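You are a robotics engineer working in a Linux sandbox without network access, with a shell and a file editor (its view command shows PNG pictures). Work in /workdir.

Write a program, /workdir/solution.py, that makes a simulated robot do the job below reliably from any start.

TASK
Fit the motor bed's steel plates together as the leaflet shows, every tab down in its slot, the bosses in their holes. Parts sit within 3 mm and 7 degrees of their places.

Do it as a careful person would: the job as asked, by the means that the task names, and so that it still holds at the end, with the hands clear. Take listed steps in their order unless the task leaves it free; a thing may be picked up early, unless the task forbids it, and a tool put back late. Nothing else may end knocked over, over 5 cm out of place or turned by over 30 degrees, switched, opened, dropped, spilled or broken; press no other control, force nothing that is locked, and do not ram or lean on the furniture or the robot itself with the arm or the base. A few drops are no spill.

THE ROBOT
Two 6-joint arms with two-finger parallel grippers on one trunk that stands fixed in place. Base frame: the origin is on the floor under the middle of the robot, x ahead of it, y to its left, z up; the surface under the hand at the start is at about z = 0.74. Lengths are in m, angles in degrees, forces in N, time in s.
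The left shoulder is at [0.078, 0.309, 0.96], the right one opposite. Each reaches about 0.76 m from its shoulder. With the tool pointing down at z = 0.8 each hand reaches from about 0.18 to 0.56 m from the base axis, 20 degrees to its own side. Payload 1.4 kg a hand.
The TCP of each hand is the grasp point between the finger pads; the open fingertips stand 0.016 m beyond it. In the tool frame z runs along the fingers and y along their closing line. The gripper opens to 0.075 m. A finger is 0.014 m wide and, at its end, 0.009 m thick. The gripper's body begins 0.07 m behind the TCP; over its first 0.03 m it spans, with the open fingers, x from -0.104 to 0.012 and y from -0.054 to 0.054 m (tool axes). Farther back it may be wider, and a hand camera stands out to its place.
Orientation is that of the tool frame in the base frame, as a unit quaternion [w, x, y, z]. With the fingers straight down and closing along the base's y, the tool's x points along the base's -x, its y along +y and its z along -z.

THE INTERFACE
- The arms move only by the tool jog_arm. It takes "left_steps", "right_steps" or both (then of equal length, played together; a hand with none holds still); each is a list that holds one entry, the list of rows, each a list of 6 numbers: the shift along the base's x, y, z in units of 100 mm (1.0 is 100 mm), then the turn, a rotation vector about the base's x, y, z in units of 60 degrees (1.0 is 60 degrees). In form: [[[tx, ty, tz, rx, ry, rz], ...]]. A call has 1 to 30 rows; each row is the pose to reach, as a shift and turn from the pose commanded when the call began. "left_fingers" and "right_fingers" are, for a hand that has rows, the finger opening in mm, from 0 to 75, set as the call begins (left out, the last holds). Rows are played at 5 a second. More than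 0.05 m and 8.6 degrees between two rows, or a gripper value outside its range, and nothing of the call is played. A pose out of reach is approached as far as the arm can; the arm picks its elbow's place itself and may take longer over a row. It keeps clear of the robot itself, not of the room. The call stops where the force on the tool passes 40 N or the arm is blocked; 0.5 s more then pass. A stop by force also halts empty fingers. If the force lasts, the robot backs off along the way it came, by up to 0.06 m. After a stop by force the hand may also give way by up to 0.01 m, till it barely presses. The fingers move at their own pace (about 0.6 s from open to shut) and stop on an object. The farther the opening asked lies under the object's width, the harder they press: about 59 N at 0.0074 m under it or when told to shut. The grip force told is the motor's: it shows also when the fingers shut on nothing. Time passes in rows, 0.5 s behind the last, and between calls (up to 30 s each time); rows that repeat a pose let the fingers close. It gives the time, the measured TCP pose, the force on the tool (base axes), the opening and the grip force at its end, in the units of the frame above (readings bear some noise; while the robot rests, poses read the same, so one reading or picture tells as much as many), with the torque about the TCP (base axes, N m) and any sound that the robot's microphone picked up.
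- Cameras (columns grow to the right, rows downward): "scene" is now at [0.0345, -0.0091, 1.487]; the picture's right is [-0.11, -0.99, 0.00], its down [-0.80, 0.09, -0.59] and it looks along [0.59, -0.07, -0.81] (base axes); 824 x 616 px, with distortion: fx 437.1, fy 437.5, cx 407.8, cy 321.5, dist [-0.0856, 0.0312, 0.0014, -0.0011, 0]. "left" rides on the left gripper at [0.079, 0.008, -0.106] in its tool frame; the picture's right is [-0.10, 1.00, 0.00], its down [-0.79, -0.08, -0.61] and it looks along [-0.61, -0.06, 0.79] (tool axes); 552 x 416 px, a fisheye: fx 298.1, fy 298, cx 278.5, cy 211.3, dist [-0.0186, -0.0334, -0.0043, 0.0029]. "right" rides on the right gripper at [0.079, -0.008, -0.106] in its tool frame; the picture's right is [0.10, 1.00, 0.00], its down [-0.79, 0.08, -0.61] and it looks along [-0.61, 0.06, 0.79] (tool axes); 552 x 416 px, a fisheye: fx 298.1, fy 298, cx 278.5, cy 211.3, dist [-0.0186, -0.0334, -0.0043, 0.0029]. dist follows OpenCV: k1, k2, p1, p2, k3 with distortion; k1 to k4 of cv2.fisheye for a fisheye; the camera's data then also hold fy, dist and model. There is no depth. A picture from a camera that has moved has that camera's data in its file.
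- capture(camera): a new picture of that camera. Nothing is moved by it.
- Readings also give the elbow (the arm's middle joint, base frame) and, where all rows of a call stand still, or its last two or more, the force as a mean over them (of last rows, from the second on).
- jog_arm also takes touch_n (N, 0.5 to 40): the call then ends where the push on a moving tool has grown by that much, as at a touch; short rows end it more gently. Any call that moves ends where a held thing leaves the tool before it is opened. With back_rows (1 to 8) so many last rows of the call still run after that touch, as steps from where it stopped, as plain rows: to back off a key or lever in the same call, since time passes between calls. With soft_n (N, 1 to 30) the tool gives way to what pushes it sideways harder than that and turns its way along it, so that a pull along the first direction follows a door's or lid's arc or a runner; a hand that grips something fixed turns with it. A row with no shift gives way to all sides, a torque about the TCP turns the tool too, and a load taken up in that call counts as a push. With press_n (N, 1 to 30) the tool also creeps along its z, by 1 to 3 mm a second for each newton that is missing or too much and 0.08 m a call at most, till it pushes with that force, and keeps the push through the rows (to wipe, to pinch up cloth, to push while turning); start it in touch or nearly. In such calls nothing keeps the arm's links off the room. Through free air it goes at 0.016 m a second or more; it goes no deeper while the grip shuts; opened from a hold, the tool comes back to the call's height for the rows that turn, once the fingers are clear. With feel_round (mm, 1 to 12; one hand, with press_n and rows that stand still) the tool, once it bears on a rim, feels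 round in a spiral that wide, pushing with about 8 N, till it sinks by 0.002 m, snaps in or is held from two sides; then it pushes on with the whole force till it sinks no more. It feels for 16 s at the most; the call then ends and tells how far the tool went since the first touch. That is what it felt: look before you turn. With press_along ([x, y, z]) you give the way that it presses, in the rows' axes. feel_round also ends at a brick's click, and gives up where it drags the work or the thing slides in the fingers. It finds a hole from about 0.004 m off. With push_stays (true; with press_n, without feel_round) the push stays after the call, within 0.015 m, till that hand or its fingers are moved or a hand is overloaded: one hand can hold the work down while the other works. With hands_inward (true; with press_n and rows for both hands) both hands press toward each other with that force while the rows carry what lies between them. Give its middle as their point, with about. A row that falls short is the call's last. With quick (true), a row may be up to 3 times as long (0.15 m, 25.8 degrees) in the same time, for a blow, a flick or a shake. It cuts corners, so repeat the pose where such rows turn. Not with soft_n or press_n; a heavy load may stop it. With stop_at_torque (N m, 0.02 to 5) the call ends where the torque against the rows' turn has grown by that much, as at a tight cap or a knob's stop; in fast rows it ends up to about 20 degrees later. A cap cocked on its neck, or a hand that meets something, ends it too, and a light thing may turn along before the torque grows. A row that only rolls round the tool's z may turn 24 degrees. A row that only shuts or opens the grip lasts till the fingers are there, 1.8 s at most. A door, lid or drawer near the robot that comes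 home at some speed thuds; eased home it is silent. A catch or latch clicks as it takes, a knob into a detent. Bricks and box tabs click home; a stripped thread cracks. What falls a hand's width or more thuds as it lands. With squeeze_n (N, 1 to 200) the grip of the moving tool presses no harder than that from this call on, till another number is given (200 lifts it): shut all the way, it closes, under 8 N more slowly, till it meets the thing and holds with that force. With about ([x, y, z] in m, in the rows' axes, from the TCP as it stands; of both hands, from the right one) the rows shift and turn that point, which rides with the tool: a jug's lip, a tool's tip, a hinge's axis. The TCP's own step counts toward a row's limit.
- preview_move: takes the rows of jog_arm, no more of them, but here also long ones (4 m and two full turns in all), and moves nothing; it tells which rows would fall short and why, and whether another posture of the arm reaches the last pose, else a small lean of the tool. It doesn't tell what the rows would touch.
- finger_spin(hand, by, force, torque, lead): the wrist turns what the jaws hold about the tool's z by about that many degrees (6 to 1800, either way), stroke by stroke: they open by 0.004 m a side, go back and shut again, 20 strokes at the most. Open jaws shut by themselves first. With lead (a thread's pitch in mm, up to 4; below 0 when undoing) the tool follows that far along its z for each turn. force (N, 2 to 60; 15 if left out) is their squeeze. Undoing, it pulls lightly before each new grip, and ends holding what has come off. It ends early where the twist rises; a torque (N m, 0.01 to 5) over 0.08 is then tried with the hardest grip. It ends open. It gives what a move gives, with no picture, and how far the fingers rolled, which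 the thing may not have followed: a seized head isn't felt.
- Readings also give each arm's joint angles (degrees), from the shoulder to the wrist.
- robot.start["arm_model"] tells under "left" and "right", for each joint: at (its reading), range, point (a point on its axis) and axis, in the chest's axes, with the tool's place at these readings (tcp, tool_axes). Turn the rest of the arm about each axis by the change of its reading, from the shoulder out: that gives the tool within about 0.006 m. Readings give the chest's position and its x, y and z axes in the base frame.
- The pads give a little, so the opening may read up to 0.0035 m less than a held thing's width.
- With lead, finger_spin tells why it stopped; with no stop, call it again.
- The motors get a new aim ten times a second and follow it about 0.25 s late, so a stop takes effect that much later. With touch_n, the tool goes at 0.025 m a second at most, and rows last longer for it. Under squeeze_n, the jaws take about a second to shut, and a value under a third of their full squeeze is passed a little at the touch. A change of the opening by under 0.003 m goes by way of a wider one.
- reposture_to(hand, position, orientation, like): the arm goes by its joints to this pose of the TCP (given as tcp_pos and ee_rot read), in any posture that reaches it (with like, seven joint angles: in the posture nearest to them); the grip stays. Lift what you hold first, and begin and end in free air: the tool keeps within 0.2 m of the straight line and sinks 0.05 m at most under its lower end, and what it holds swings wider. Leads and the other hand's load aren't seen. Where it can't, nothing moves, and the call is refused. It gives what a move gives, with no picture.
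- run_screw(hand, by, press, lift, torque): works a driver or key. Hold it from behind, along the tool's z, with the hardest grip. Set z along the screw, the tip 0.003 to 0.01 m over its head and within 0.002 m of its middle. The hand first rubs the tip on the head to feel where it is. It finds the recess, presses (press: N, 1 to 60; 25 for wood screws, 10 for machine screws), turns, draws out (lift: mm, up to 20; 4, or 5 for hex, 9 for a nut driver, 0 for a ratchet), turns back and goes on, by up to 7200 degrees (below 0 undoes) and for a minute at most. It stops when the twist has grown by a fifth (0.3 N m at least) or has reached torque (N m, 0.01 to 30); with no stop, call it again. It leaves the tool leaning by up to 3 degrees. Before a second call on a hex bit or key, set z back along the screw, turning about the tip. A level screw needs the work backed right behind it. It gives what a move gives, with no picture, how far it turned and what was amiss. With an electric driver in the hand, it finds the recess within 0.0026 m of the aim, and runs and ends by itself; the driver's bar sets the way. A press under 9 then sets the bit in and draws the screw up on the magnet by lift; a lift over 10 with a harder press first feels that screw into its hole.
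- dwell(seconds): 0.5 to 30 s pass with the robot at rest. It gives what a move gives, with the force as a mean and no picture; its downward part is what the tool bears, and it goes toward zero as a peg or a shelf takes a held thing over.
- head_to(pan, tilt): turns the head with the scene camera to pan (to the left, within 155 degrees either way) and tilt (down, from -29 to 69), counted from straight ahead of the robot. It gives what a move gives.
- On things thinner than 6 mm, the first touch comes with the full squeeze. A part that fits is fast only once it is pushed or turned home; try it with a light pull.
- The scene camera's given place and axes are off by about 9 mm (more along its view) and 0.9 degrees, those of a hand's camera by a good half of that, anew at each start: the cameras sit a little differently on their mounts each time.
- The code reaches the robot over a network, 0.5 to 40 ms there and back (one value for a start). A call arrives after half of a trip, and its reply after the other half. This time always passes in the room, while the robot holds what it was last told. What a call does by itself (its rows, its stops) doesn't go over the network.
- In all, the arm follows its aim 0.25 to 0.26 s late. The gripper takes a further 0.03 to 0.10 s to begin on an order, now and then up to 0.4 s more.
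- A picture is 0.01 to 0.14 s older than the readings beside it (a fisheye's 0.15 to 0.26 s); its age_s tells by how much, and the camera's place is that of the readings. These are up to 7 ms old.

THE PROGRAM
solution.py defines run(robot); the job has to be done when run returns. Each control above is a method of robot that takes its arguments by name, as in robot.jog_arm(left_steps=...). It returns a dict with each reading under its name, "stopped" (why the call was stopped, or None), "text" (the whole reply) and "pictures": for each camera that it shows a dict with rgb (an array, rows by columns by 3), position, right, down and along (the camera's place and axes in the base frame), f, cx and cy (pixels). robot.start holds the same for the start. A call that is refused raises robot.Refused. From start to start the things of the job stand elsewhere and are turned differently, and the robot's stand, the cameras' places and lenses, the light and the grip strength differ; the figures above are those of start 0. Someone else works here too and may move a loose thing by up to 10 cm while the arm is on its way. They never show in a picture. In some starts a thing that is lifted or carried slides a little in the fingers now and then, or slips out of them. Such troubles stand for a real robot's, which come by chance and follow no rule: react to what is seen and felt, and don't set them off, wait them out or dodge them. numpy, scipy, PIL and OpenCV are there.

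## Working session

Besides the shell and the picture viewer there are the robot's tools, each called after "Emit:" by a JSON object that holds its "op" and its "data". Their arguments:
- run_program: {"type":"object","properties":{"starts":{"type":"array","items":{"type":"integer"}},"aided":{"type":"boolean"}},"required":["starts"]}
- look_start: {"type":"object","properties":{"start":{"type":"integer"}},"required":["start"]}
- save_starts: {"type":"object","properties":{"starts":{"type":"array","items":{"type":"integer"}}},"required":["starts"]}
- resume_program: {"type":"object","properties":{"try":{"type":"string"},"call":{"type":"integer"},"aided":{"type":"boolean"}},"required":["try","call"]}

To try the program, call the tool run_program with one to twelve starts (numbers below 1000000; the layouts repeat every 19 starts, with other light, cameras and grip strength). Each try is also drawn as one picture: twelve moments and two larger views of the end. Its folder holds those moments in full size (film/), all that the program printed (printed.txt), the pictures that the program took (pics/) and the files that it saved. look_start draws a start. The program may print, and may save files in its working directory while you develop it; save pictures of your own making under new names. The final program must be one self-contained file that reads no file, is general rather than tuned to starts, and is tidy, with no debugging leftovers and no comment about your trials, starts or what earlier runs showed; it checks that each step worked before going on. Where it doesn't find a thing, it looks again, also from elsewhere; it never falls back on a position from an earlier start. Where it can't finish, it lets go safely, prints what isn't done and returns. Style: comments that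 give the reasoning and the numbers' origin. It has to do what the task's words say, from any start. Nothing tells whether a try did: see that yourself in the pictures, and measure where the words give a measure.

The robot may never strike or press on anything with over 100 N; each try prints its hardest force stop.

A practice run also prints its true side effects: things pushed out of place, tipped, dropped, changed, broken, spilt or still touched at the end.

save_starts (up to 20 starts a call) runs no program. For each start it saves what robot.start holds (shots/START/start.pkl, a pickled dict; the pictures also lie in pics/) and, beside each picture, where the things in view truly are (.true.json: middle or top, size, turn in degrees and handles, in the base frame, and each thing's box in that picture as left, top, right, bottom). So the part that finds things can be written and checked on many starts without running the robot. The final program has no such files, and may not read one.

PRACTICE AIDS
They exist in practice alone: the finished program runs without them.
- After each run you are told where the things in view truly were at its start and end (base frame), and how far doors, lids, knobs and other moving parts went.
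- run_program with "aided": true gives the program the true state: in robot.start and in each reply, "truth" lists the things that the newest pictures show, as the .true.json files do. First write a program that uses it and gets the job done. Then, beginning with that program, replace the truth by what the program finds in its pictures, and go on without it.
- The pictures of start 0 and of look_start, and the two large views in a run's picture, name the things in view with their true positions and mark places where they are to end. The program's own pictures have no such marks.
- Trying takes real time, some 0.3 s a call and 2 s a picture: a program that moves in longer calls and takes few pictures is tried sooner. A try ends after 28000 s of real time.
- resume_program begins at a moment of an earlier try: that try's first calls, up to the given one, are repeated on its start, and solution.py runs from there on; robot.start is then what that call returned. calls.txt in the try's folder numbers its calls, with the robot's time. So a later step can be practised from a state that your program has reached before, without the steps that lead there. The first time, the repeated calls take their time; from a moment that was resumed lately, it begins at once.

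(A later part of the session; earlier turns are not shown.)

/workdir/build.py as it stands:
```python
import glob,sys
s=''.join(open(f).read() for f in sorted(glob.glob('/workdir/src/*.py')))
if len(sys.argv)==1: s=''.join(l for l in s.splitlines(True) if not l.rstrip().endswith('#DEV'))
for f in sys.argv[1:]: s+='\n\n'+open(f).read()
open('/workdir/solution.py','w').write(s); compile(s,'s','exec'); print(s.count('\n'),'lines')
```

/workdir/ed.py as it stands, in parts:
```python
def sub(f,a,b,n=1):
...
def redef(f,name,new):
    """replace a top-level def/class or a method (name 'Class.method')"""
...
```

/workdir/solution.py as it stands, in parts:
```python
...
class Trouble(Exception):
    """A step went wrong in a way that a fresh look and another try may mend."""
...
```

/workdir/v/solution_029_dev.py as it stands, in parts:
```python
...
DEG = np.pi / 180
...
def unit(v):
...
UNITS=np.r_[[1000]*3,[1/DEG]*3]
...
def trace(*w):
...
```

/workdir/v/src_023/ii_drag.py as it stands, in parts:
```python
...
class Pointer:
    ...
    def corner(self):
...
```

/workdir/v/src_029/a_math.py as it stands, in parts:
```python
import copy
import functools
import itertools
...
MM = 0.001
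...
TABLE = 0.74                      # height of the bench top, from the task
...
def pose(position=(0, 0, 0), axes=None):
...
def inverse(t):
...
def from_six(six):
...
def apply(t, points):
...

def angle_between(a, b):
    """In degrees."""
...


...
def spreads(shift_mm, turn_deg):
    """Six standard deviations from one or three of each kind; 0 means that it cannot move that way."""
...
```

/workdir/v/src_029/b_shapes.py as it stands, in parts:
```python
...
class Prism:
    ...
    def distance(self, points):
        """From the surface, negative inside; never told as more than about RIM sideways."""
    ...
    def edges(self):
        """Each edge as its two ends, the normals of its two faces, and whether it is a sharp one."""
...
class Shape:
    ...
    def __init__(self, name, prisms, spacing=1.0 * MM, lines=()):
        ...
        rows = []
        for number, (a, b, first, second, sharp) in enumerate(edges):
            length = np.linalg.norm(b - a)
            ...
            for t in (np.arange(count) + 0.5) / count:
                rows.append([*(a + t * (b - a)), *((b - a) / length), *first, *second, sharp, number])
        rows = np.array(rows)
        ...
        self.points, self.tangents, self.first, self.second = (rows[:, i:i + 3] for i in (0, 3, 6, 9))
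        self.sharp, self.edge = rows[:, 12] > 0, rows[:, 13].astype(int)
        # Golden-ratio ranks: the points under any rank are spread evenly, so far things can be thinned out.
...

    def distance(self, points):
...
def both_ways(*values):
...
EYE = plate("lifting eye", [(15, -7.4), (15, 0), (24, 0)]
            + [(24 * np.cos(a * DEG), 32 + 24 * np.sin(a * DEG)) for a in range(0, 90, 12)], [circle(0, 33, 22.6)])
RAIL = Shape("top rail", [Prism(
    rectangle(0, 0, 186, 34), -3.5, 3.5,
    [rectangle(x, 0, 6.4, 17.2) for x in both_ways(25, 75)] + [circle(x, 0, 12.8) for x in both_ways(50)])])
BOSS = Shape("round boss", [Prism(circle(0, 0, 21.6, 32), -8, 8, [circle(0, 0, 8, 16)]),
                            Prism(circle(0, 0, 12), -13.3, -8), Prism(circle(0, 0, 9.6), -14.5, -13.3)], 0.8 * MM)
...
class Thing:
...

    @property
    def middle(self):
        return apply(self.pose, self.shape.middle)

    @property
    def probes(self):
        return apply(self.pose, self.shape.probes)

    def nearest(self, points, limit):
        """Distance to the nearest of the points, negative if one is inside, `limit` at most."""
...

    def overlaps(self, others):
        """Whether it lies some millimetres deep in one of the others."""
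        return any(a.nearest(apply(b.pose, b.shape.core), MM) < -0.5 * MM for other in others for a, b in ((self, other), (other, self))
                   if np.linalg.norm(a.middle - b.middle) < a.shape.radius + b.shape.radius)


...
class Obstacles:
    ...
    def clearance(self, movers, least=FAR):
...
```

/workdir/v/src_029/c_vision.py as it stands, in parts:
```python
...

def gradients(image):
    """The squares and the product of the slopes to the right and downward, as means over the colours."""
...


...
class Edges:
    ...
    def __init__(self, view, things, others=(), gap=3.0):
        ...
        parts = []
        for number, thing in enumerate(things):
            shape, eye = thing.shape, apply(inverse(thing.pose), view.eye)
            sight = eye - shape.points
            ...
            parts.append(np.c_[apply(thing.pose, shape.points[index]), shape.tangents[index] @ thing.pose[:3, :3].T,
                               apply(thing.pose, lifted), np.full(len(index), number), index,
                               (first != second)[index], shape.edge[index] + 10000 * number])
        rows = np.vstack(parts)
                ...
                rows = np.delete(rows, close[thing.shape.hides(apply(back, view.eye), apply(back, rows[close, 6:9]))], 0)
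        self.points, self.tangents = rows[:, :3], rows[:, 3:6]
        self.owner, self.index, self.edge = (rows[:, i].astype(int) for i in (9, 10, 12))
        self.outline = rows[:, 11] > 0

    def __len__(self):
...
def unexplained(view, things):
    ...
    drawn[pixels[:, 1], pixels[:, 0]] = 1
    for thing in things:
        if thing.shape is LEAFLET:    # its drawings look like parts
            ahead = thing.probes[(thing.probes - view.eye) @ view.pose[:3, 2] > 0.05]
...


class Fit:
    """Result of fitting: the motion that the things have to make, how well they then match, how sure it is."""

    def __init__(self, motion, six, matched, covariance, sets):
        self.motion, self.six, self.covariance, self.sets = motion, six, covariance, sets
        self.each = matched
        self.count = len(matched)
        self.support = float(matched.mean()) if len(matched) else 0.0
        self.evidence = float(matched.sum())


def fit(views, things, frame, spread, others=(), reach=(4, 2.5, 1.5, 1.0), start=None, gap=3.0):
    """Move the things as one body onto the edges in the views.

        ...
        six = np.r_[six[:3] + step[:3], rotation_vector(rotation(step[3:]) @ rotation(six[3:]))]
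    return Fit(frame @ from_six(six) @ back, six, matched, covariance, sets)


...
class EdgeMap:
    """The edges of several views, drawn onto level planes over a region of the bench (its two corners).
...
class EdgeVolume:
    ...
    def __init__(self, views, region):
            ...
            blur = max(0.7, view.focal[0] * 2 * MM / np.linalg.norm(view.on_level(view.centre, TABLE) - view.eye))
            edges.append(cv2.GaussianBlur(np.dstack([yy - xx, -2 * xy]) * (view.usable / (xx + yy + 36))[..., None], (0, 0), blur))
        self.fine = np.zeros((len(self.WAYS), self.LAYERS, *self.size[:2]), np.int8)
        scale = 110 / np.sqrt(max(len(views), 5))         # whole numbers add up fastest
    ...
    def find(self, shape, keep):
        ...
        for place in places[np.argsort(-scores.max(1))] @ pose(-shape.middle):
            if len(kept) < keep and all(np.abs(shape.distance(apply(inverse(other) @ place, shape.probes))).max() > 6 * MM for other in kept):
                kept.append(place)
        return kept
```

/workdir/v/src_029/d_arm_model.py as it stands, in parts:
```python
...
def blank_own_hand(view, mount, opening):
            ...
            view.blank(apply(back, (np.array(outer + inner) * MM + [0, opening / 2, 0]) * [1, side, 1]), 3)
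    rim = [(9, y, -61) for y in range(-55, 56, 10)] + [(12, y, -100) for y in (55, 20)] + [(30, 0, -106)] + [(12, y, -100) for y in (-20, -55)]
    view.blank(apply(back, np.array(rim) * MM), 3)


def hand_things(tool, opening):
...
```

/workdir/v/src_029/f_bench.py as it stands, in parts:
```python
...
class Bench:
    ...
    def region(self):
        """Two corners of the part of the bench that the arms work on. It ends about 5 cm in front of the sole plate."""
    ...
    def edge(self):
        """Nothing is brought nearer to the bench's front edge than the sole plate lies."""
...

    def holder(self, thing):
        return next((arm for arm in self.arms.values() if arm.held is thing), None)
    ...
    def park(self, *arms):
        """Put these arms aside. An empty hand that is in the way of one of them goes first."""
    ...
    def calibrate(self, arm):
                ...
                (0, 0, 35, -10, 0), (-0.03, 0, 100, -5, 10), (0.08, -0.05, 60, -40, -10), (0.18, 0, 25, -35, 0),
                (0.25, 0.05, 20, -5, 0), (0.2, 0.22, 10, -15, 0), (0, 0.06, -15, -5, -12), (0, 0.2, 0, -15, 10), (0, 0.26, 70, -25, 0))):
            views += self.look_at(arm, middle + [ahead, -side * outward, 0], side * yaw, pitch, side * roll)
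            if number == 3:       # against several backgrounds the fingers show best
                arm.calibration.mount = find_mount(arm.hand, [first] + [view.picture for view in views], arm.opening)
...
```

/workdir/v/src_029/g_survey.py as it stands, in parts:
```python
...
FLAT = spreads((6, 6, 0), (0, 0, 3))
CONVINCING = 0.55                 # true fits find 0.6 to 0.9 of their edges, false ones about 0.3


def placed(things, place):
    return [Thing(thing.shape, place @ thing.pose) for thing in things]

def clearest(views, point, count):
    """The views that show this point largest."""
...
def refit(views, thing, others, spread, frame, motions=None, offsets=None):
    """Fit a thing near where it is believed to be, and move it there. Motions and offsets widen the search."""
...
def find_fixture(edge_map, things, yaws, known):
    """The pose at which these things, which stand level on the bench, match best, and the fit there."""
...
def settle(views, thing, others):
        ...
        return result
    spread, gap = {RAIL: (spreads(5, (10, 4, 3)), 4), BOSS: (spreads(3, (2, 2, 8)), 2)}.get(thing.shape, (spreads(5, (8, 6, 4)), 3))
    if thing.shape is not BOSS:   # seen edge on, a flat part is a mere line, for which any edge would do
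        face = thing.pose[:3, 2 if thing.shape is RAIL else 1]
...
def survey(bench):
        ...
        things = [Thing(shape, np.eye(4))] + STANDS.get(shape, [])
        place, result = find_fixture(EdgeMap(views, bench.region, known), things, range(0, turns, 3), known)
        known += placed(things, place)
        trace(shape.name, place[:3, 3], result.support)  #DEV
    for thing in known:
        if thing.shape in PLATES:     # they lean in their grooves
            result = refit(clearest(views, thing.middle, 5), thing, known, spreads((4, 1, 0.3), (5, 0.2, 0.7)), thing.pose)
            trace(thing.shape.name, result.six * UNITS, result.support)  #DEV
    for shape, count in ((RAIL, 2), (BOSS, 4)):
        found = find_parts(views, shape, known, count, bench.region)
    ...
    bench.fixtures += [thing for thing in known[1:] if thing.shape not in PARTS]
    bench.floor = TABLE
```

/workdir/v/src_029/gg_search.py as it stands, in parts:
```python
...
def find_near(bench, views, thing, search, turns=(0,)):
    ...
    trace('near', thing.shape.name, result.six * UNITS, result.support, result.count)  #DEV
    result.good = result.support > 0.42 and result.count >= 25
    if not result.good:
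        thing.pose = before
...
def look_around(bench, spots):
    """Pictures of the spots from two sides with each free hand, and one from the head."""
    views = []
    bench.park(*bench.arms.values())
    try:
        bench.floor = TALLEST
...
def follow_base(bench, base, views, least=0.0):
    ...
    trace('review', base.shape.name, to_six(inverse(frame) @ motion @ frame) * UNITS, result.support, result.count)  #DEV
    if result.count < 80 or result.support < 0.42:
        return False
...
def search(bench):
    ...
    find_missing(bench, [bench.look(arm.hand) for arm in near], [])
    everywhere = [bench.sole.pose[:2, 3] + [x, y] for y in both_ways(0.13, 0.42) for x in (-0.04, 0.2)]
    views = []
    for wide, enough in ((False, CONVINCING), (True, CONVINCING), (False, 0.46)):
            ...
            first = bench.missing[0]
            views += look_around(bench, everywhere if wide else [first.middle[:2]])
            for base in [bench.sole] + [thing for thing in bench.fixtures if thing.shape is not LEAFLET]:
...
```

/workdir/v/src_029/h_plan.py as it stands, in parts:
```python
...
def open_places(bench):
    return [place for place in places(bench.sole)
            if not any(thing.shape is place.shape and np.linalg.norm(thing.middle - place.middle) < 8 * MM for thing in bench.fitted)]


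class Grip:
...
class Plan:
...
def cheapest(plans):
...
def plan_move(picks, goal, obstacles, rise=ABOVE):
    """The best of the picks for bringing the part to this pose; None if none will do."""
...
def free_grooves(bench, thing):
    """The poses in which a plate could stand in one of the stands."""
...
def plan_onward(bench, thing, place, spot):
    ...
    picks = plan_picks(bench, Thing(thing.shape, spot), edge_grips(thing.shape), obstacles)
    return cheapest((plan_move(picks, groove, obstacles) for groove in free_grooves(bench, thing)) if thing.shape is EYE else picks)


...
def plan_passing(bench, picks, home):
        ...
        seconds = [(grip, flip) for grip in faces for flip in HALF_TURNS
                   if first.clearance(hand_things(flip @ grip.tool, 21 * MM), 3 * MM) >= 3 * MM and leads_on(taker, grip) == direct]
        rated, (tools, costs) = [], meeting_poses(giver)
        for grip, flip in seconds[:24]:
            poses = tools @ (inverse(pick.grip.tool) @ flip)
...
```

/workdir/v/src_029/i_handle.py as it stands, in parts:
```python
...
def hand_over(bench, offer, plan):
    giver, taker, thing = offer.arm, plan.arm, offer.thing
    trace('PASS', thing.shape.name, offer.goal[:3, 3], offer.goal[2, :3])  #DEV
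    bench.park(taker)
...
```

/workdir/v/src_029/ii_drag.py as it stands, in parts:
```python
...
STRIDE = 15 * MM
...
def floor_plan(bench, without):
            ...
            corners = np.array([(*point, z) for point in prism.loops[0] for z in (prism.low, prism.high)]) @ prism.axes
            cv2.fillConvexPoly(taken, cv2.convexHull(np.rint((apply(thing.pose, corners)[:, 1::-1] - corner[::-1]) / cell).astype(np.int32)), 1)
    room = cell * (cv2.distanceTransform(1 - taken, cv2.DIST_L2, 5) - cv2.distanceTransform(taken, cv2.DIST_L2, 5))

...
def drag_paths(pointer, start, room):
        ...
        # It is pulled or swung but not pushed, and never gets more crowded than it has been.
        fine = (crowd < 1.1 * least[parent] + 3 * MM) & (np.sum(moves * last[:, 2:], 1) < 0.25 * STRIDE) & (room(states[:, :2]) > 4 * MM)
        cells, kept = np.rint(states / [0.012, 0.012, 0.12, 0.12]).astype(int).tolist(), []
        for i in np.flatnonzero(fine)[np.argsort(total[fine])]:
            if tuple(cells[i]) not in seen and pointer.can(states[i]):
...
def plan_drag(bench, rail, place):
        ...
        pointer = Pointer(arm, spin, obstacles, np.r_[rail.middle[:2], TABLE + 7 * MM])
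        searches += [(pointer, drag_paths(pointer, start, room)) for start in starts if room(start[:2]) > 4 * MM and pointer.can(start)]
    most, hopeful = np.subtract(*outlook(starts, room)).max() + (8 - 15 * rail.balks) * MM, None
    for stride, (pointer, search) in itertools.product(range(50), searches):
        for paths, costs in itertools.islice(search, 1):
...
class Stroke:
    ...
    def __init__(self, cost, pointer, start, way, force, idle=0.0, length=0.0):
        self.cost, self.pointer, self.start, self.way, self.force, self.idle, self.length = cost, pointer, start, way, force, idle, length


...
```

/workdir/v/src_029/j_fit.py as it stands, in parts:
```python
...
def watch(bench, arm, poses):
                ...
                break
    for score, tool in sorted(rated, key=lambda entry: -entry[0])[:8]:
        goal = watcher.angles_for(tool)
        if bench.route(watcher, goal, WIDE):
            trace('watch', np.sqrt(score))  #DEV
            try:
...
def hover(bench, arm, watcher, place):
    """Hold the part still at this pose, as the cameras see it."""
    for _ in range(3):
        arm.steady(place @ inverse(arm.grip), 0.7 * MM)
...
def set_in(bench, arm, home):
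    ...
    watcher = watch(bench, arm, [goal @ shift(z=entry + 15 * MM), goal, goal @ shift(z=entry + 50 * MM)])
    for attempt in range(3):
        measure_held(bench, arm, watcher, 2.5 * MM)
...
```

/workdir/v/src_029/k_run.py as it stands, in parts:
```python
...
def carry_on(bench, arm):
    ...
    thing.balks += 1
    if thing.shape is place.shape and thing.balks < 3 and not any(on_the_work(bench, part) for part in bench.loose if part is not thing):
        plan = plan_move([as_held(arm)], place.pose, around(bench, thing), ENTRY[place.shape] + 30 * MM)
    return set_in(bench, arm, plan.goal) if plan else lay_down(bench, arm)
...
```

```bash
cd /workdir && cat > /tmp/e.py <<'E'
from ed import *
sub('a_math.py','import copy\n','''"""Fits the motor bed's steel plates together in the leaflet's order.

Survey: every part is a known shape, which is found by matching its edges in the pictures. Pictures of the sole plate
also teach where the hands truly are, since the joints' readings are off by millimetres and degrees.
Fitting: one hand takes a part; both hand cameras measure it over its slots; it is led in with light, known forces
through the soft joints, let go, and checked in new pictures.
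Parts that lie badly are first laid elsewhere, drawn nearer or passed on. Parts that go missing are looked for.
"""

import copy
''')
redef('a_math.py','angle_between','')
sub('b_shapes.py','''        return any(a.nearest(apply(b.pose, b.shape.core), MM) < -0.5 * MM for other in others for a, b in ((self, other), (other, self))
''','''        return any(a.nearest(apply(b.pose, b.shape.core), MM) < -0.5 * MM
                   for other in others for a, b in ((self, other), (other, self))
''')
sub('c_vision.py','''def gradients(image):''','''CONVINCING = 0.55                 # true fits find 0.6 to 0.9 of their edges, false ones about 0.3
FAIR = 0.42                       # enough for a thing that shows about where it was expected


def gradients(image):''')
sub('g_survey.py','''CONVINCING = 0.55                 # true fits find 0.6 to 0.9 of their edges, false ones about 0.3
''','')
sub('c_vision.py','''        for number, thing in enumerate(things):
            shape, eye''','''        for thing in things:
            shape, eye''')
sub('c_vision.py','''                               apply(thing.pose, lifted), np.full(len(index), number), index,
                               (first != second)[index], shape.edge[index] + 10000 * number])''','''                               apply(thing.pose, lifted), index])''')
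sub('c_vision.py','''        self.points, self.tangents = rows[:, :3], rows[:, 3:6]
        self.owner, self.index, self.edge = (rows[:, i].astype(int) for i in (9, 10, 12))
        self.outline = rows[:, 11] > 0
''','''        self.points, self.tangents, self.index = rows[:, :3], rows[:, 3:6], rows[:, 9].astype(int)
''')
sub('b_shapes.py','for number, (a, b, first, second, sharp) in enumerate(edges):','for a, b, first, second, sharp in edges:')
sub('b_shapes.py','*first, *second, sharp, number])','*first, *second, sharp])')
sub('b_shapes.py','self.sharp, self.edge = rows[:, 12] > 0, rows[:, 13].astype(int)','self.sharp = rows[:, 12] > 0')
redef('c_vision.py','Fit','''class Fit:
    """Result of fitting: the motion that the things have to make, how well they then match, how sure it is."""

    def __init__(self, motion, matched, covariance, sets):
        self.motion, self.covariance, self.sets = motion, covariance, sets
        self.each, self.count = matched, len(matched)
        self.support = float(matched.mean()) if len(matched) else 0.0
        self.evidence = float(matched.sum())

    @property
    def good(self):
        return self.support > FAIR and self.count >= 25
''')
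sub('c_vision.py','''    return Fit(frame @ from_six(six) @ back, six, matched, covariance, sets)''','''    Fit.last = six  #DEV
    return Fit(frame @ from_six(six) @ back, matched, covariance, sets)''')
sub('c_vision.py','''        self.each, self.count = matched, len(matched)
''','''        self.each, self.count = matched, len(matched)
        self.six = Fit.last  #DEV
''')
sub('gg_search.py','''    result.good = result.support > 0.42 and result.count >= 25
''','')
sub('gg_search.py','result.count < 80 or result.support < 0.42','result.count < 80 or result.support < FAIR')
sub('j_fit.py','result.support < 0.42','result.support < FAIR')
sub('c_vision.py','''            edges.append(cv2.GaussianBlur(np.dstack([yy - xx, -2 * xy]) * (view.usable / (xx + yy + 36))[..., None], (0, 0), blur))
''','''            clear = np.dstack([yy - xx, -2 * xy]) * (view.usable / (xx + yy + 36))[..., None]
            edges.append(cv2.GaussianBlur(clear, (0, 0), blur))
''')
sub('c_vision.py','''            if len(kept) < keep and all(np.abs(shape.distance(apply(inverse(other) @ place, shape.probes))).max() > 6 * MM for other in kept):
''','''            gaps = (np.abs(shape.distance(apply(inverse(other) @ place, shape.probes))).max() for other in kept)
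            if len(kept) < keep and all(gap > 6 * MM for gap in gaps):
''')
sub('d_arm_model.py','''    rim = [(9, y, -61) for y in range(-55, 56, 10)] + [(12, y, -100) for y in (55, 20)] + [(30, 0, -106)] + [(12, y, -100) for y in (-20, -55)]
''','''    rim = [(9, y, -61) for y in range(-55, 56, 10)]
    rim += [(12, 55, -100), (12, 20, -100), (30, 0, -106), (12, -20, -100), (12, -55, -100)]
''')
sub('f_bench.py','''                (0.25, 0.05, 20, -5, 0), (0.2, 0.22, 10, -15, 0), (0, 0.06, -15, -5, -12), (0, 0.2, 0, -15, 10), (0, 0.26, 70, -25, 0))):
''','''                (0.25, 0.05, 20, -5, 0), (0.2, 0.22, 10, -15, 0), (0, 0.06, -15, -5, -12), (0, 0.2, 0, -15, 10),
                (0, 0.26, 70, -25, 0))):
''')
sub('g_survey.py','''    spread, gap = {RAIL: (spreads(5, (10, 4, 3)), 4), BOSS: (spreads(3, (2, 2, 8)), 2)}.get(thing.shape, (spreads(5, (8, 6, 4)), 3))
''','''    spread = {RAIL: spreads(5, (10, 4, 3)), BOSS: spreads(3, (2, 2, 8))}.get(thing.shape, spreads(5, (8, 6, 4)))
    gap = {RAIL: 4, BOSS: 2}.get(thing.shape, 3)
''')
sub('h_plan.py','''            if not any(thing.shape is place.shape and np.linalg.norm(thing.middle - place.middle) < 8 * MM for thing in bench.fitted)]
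''','''            if not any(thing.shape is place.shape and np.linalg.norm(thing.middle - place.middle) < 8 * MM
                       for thing in bench.fitted)]
''')
sub('h_plan.py','''    return cheapest((plan_move(picks, groove, obstacles) for groove in free_grooves(bench, thing)) if thing.shape is EYE else picks)
''','''    if thing.shape is EYE:
        return cheapest(plan_move(picks, groove, obstacles) for groove in free_grooves(bench, thing))
    return cheapest(picks)
''')
sub('h_plan.py','''                   if first.clearance(hand_things(flip @ grip.tool, 21 * MM), 3 * MM) >= 3 * MM and leads_on(taker, grip) == direct]
''','''                   if first.clearance(hand_things(flip @ grip.tool, 21 * MM), 3 * MM) >= 3 * MM
                   and leads_on(taker, grip) == direct]
''')
sub('ii_drag.py','''            cv2.fillConvexPoly(taken, cv2.convexHull(np.rint((apply(thing.pose, corners)[:, 1::-1] - corner[::-1]) / cell).astype(np.int32)), 1)
''','''            cells = np.rint((apply(thing.pose, corners)[:, 1::-1] - corner[::-1]) / cell).astype(np.int32)
            cv2.fillConvexPoly(taken, cv2.convexHull(cells), 1)
''')
sub('ii_drag.py','''        fine = (crowd < 1.1 * least[parent] + 3 * MM) & (np.sum(moves * last[:, 2:], 1) < 0.25 * STRIDE) & (room(states[:, :2]) > 4 * MM)
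''','''        fine = (crowd < 1.1 * least[parent] + 3 * MM) & (np.sum(moves * last[:, 2:], 1) < 0.25 * STRIDE)
        fine &= room(states[:, :2]) > 4 * MM
''')
sub('ii_drag.py','''        searches += [(pointer, drag_paths(pointer, start, room)) for start in starts if room(start[:2]) > 4 * MM and pointer.can(start)]
''','''        searches += [(pointer, drag_paths(pointer, start, room)) for start in starts
                     if room(start[:2]) > 4 * MM and pointer.can(start)]
''')
sub('ii_drag.py','''        self.cost, self.pointer, self.start, self.way, self.force, self.idle, self.length = cost, pointer, start, way, force, idle, length
''','''        self.cost, self.pointer, self.start, self.way = cost, pointer, start, way
        self.force, self.idle, self.length = force, idle, length
''')
sub('k_run.py','''    if thing.shape is place.shape and thing.balks < 3 and not any(on_the_work(bench, part) for part in bench.loose if part is not thing):
''','''    cluttered = any(on_the_work(bench, part) for part in bench.loose if part is not thing)
    if thing.shape is place.shape and thing.balks < 3 and not cluttered:
''')
sub('i_handle.py','''    giver, taker, thing = offer.arm, plan.arm, offer.thing
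    trace('PASS', thing.shape.name,''','''    giver, taker = offer.arm, plan.arm
    trace('PASS', offer.thing.shape.name,''')
sub('j_fit.py','for score, tool in sorted(rated','for _, tool in sorted(rated')
sub('j_fit.py',"trace('watch', np.sqrt(score))","trace('watch', np.sqrt(_))")
sub('j_fit.py','for attempt in range(3):','for _ in range(3):')
# survey: check each fixture and look again
sub('f_bench.py','''    def holder(self, thing):''','''    @property
    def lookouts(self):
        """Spots whose pictures together cover the region."""
        return [self.sole.pose[:2, 3] + [x, y] for y in both_ways(0.13, 0.42) for x in (-0.04, 0.2)]

    def holder(self, thing):''')
sub('gg_search.py','''    everywhere = [bench.sole.pose[:2, 3] + [x, y] for y in both_ways(0.13, 0.42) for x in (-0.04, 0.2)]
''','')
sub('gg_search.py','everywhere if wide else','bench.lookouts if wide else')
sub('gg_search.py','''    views = []
    bench.park(*bench.arms.values())
    try:''','''    views, floor = [], bench.floor
    bench.park(*bench.arms.values())
    try:''')
sub('gg_search.py','''        bench.floor = TABLE
''','''        bench.floor = floor
''')
sub('g_survey.py','''        place, result = find_fixture(EdgeMap(views, bench.region, known), things, range(0, turns, 3), known)
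        known += placed(things, place)
''','''        place, result = find_fixture(EdgeMap(views, bench.region, known), things, range(0, turns, 3), known)
        if result.support < FAIR:
            views += look_around(bench, bench.lookouts)
            place, result = find_fixture(EdgeMap(views, bench.region, known), things, range(0, turns, 3), known)
        if result.support < 0.35:     # no better than a false match
            raise Trouble(f"the {shape.name} is not to be seen")
        known += placed(things, place)
''')
sub('g_survey.py','''            result = refit(clearest(views, thing.middle, 5), thing, known, spreads((4, 1, 0.3), (5, 0.2, 0.7)), thing.pose)
            trace(thing.shape.name, result.six * UNITS, result.support)  #DEV
''','''            refit(clearest(views, thing.middle, 5), thing, known, spreads((4, 1, 0.3), (5, 0.2, 0.7)), thing.pose)
''')
E
PYTHONPATH=. python3 /tmp/e.py && python3 build.py && grep -n "\.edge\b" solution.py | grep -v "bench.edge\|self.edge -" ; cat t75.py | head -30; cat t62.py | head -40
```

```text
2958 lines
# survey finders on all layouts against the saved answers
exec(open('/workdir/dev.py').read())
cv2.setNumThreads(1)
for s in map(int,sys.argv[1:]):
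    sole,views=survey_data(s); K=[Thing(SH[n],p) for n,p in pickle.load(open('v/all%d.pkl'%s,'rb'))]
    wall=[t for t in K if t.shape is LEAFLET][0].pose[0,3]+0.04; region=np.array([(0.16,-0.66),(wall,0.66)])
    known=[t for t in K if t.shape not in (RAIL,BOSS)]; out=[]
    for shape,n in ((RAIL,2),(BOSS,4)):
        t0=time.process_time(); F=find_parts(views,shape,known,n,region); known=known+[t for m,t in F if m>=CONVINCING]
        out+=['%.2f:%.0f/%d'%(m,1000*min(np.linalg.norm(k.middle-t.middle) for k in K if k.shape is shape),angle_between(t.pose[:3,2],EZ)) for m,t in F]+['%.0fs |'%(time.process_time()-t0)]
    print(s,*out,flush=True)
# dry runs of every layout with the calibrations and frame errors of other runs
exec(open('t61.py').read().split("if __name__")[0])
RUNS=sorted(os.path.basename(d) for d in glob.glob('/workdir/runs/02[3-9]_start*'))
RUNS=[r for r in RUNS if first_cp(r)]
def nominal(L): return [Thing(SH[n],p) for n,p in pickle.load(open('/workdir/v/all%d.pkl'%L,'rb'))]
def err(sole,L):
    o=np.array([0.025,0.015]); c=np.round((sole.pose[:2,3]-o)/0.05)*0.05+o
    return sole.pose@turn(EZ,0 if sole.pose[0,0]>0 else 180)@inverse(pose((c[0],c[1],0.748)))
def combo(L,seed):
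    rng=np.random.default_rng(seed*100+L); run=RUNS[rng.integers(len(RUNS))]; b=first_cp(run); E=err(b.sole,int(run.split('start')[1])%19)
    same=[r for r in RUNS if int(r.split('start')[1])%19==L]
    K=nominal(L) if not same or rng.random()<0.3 else first_cp(same[rng.integers(len(same))]).things
    X=E@inverse(err(K[0],L)); K=[Thing(t.shape,X@t.pose) for t in K]
    for t in K:
        if t.shape in (RAIL,BOSS,REST,BLOCK): t.pose=moved(t.pose,rng.normal(size=6)*spreads((0.7,0.7,0.2),(0,0,0.3)))
    b.sole=K[0]; b.fitted=[]; b.loose=[t for t in K if t.shape in PARTS]; b.fixtures=[t for t in K[1:] if t not in b.loose]; b.wall=[t for t in K if t.shape is LEAFLET][0].pose[0,3]+0.04
    return b,'L%d/%d %s'%(L,seed,run[9:])
if __name__=='__main__':
  for seed in map(int,sys.argv[1].split(',')):
    for L in (map(int,sys.argv[2:]) if sys.argv[2:] else range(19)): dry(*combo(L,seed))
```

```bash
cd /workdir && cat >> dev.py <<'E'
def angle_between(a, b): return np.arccos(np.clip(np.dot(unit(a), unit(b)), -1, 1)) / DEG
E
(timeout 200 python3 t75.py 3 7 2>&1 | tail -4) & (timeout 280 python3 t62.py 1 2 7 12 2>&1 | tail -8 | cut -c1-250); wait
```

```text
3 0.82:0/0 0.69:0/36 8s | 0.83:0/0 0.72:0/91 0.72:0/2 0.70:0/1 5s |
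7 0.75:1/0 0.72:0/5 6s | 0.79:0/0 0.69:1/2 0.67:0/2 0.60:0/87 50s |
L2/1 60 OK Rr-50:6>0.44,-0.45 Rr-10:4>0.38,-0.57 NUDGEl-90 f3 [-0.04 -0.09 -0.  ] | | Rr-30:4 Rr-10:3 Br-30:1 Br-50:2 Br-50:2 Br-56:11 16s
L7/1 28 OK Br-30:1>0.45,-0.18 Rr-30:3>0.51,-0.48 DRAGl-45/20 DRAGl-45/10 Bl-90:6>0.42,0.48L NUDGEr90 f5 [-0.08  0.    0.  ] | | Rr-40:4 Rl-40:5 Br-30:1 Bl-40:1 Br-50:2 Bl38:5 29s
L12/1 39 OK Bl-15:0>0.40,0.15 Rr0:3>0.43,-0.48 Br90:4>0.34,0.15L | | Rl-40:3 Rr-10:3 Br-15:1 Bl0:1 Br-30:1 Br-67:7 31s
```

```bash
cd /workdir && python3 build.py && rm -rf v/src_030 && cp -r src v/src_030 && cp solution.py v/solution_030.py && grep -c "DEV" solution.py; head -12 solution.py; free -m | head -2
```

```text
2958 lines
0
"""Fits the motor bed's steel plates together in the leaflet's order.

Survey: every part is a known shape, which is found by matching its edges in the pictures. Pictures of the sole plate
also teach where the hands truly are, since the joints' readings are off by millimetres and degrees.
Fitting: one hand takes a part; both hand cameras measure it over its slots; it is led in with light, known forces
through the soft joints, let go, and checked in new pictures.
Parts that lie badly are first laid elsewhere, drawn nearer or passed on. Parts that go missing are looked for.
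"""

import copy
import functools
import itertools
               total        used        free      shared  buff/cache   available
Mem:            3987         386        3405          13         436        3600
```

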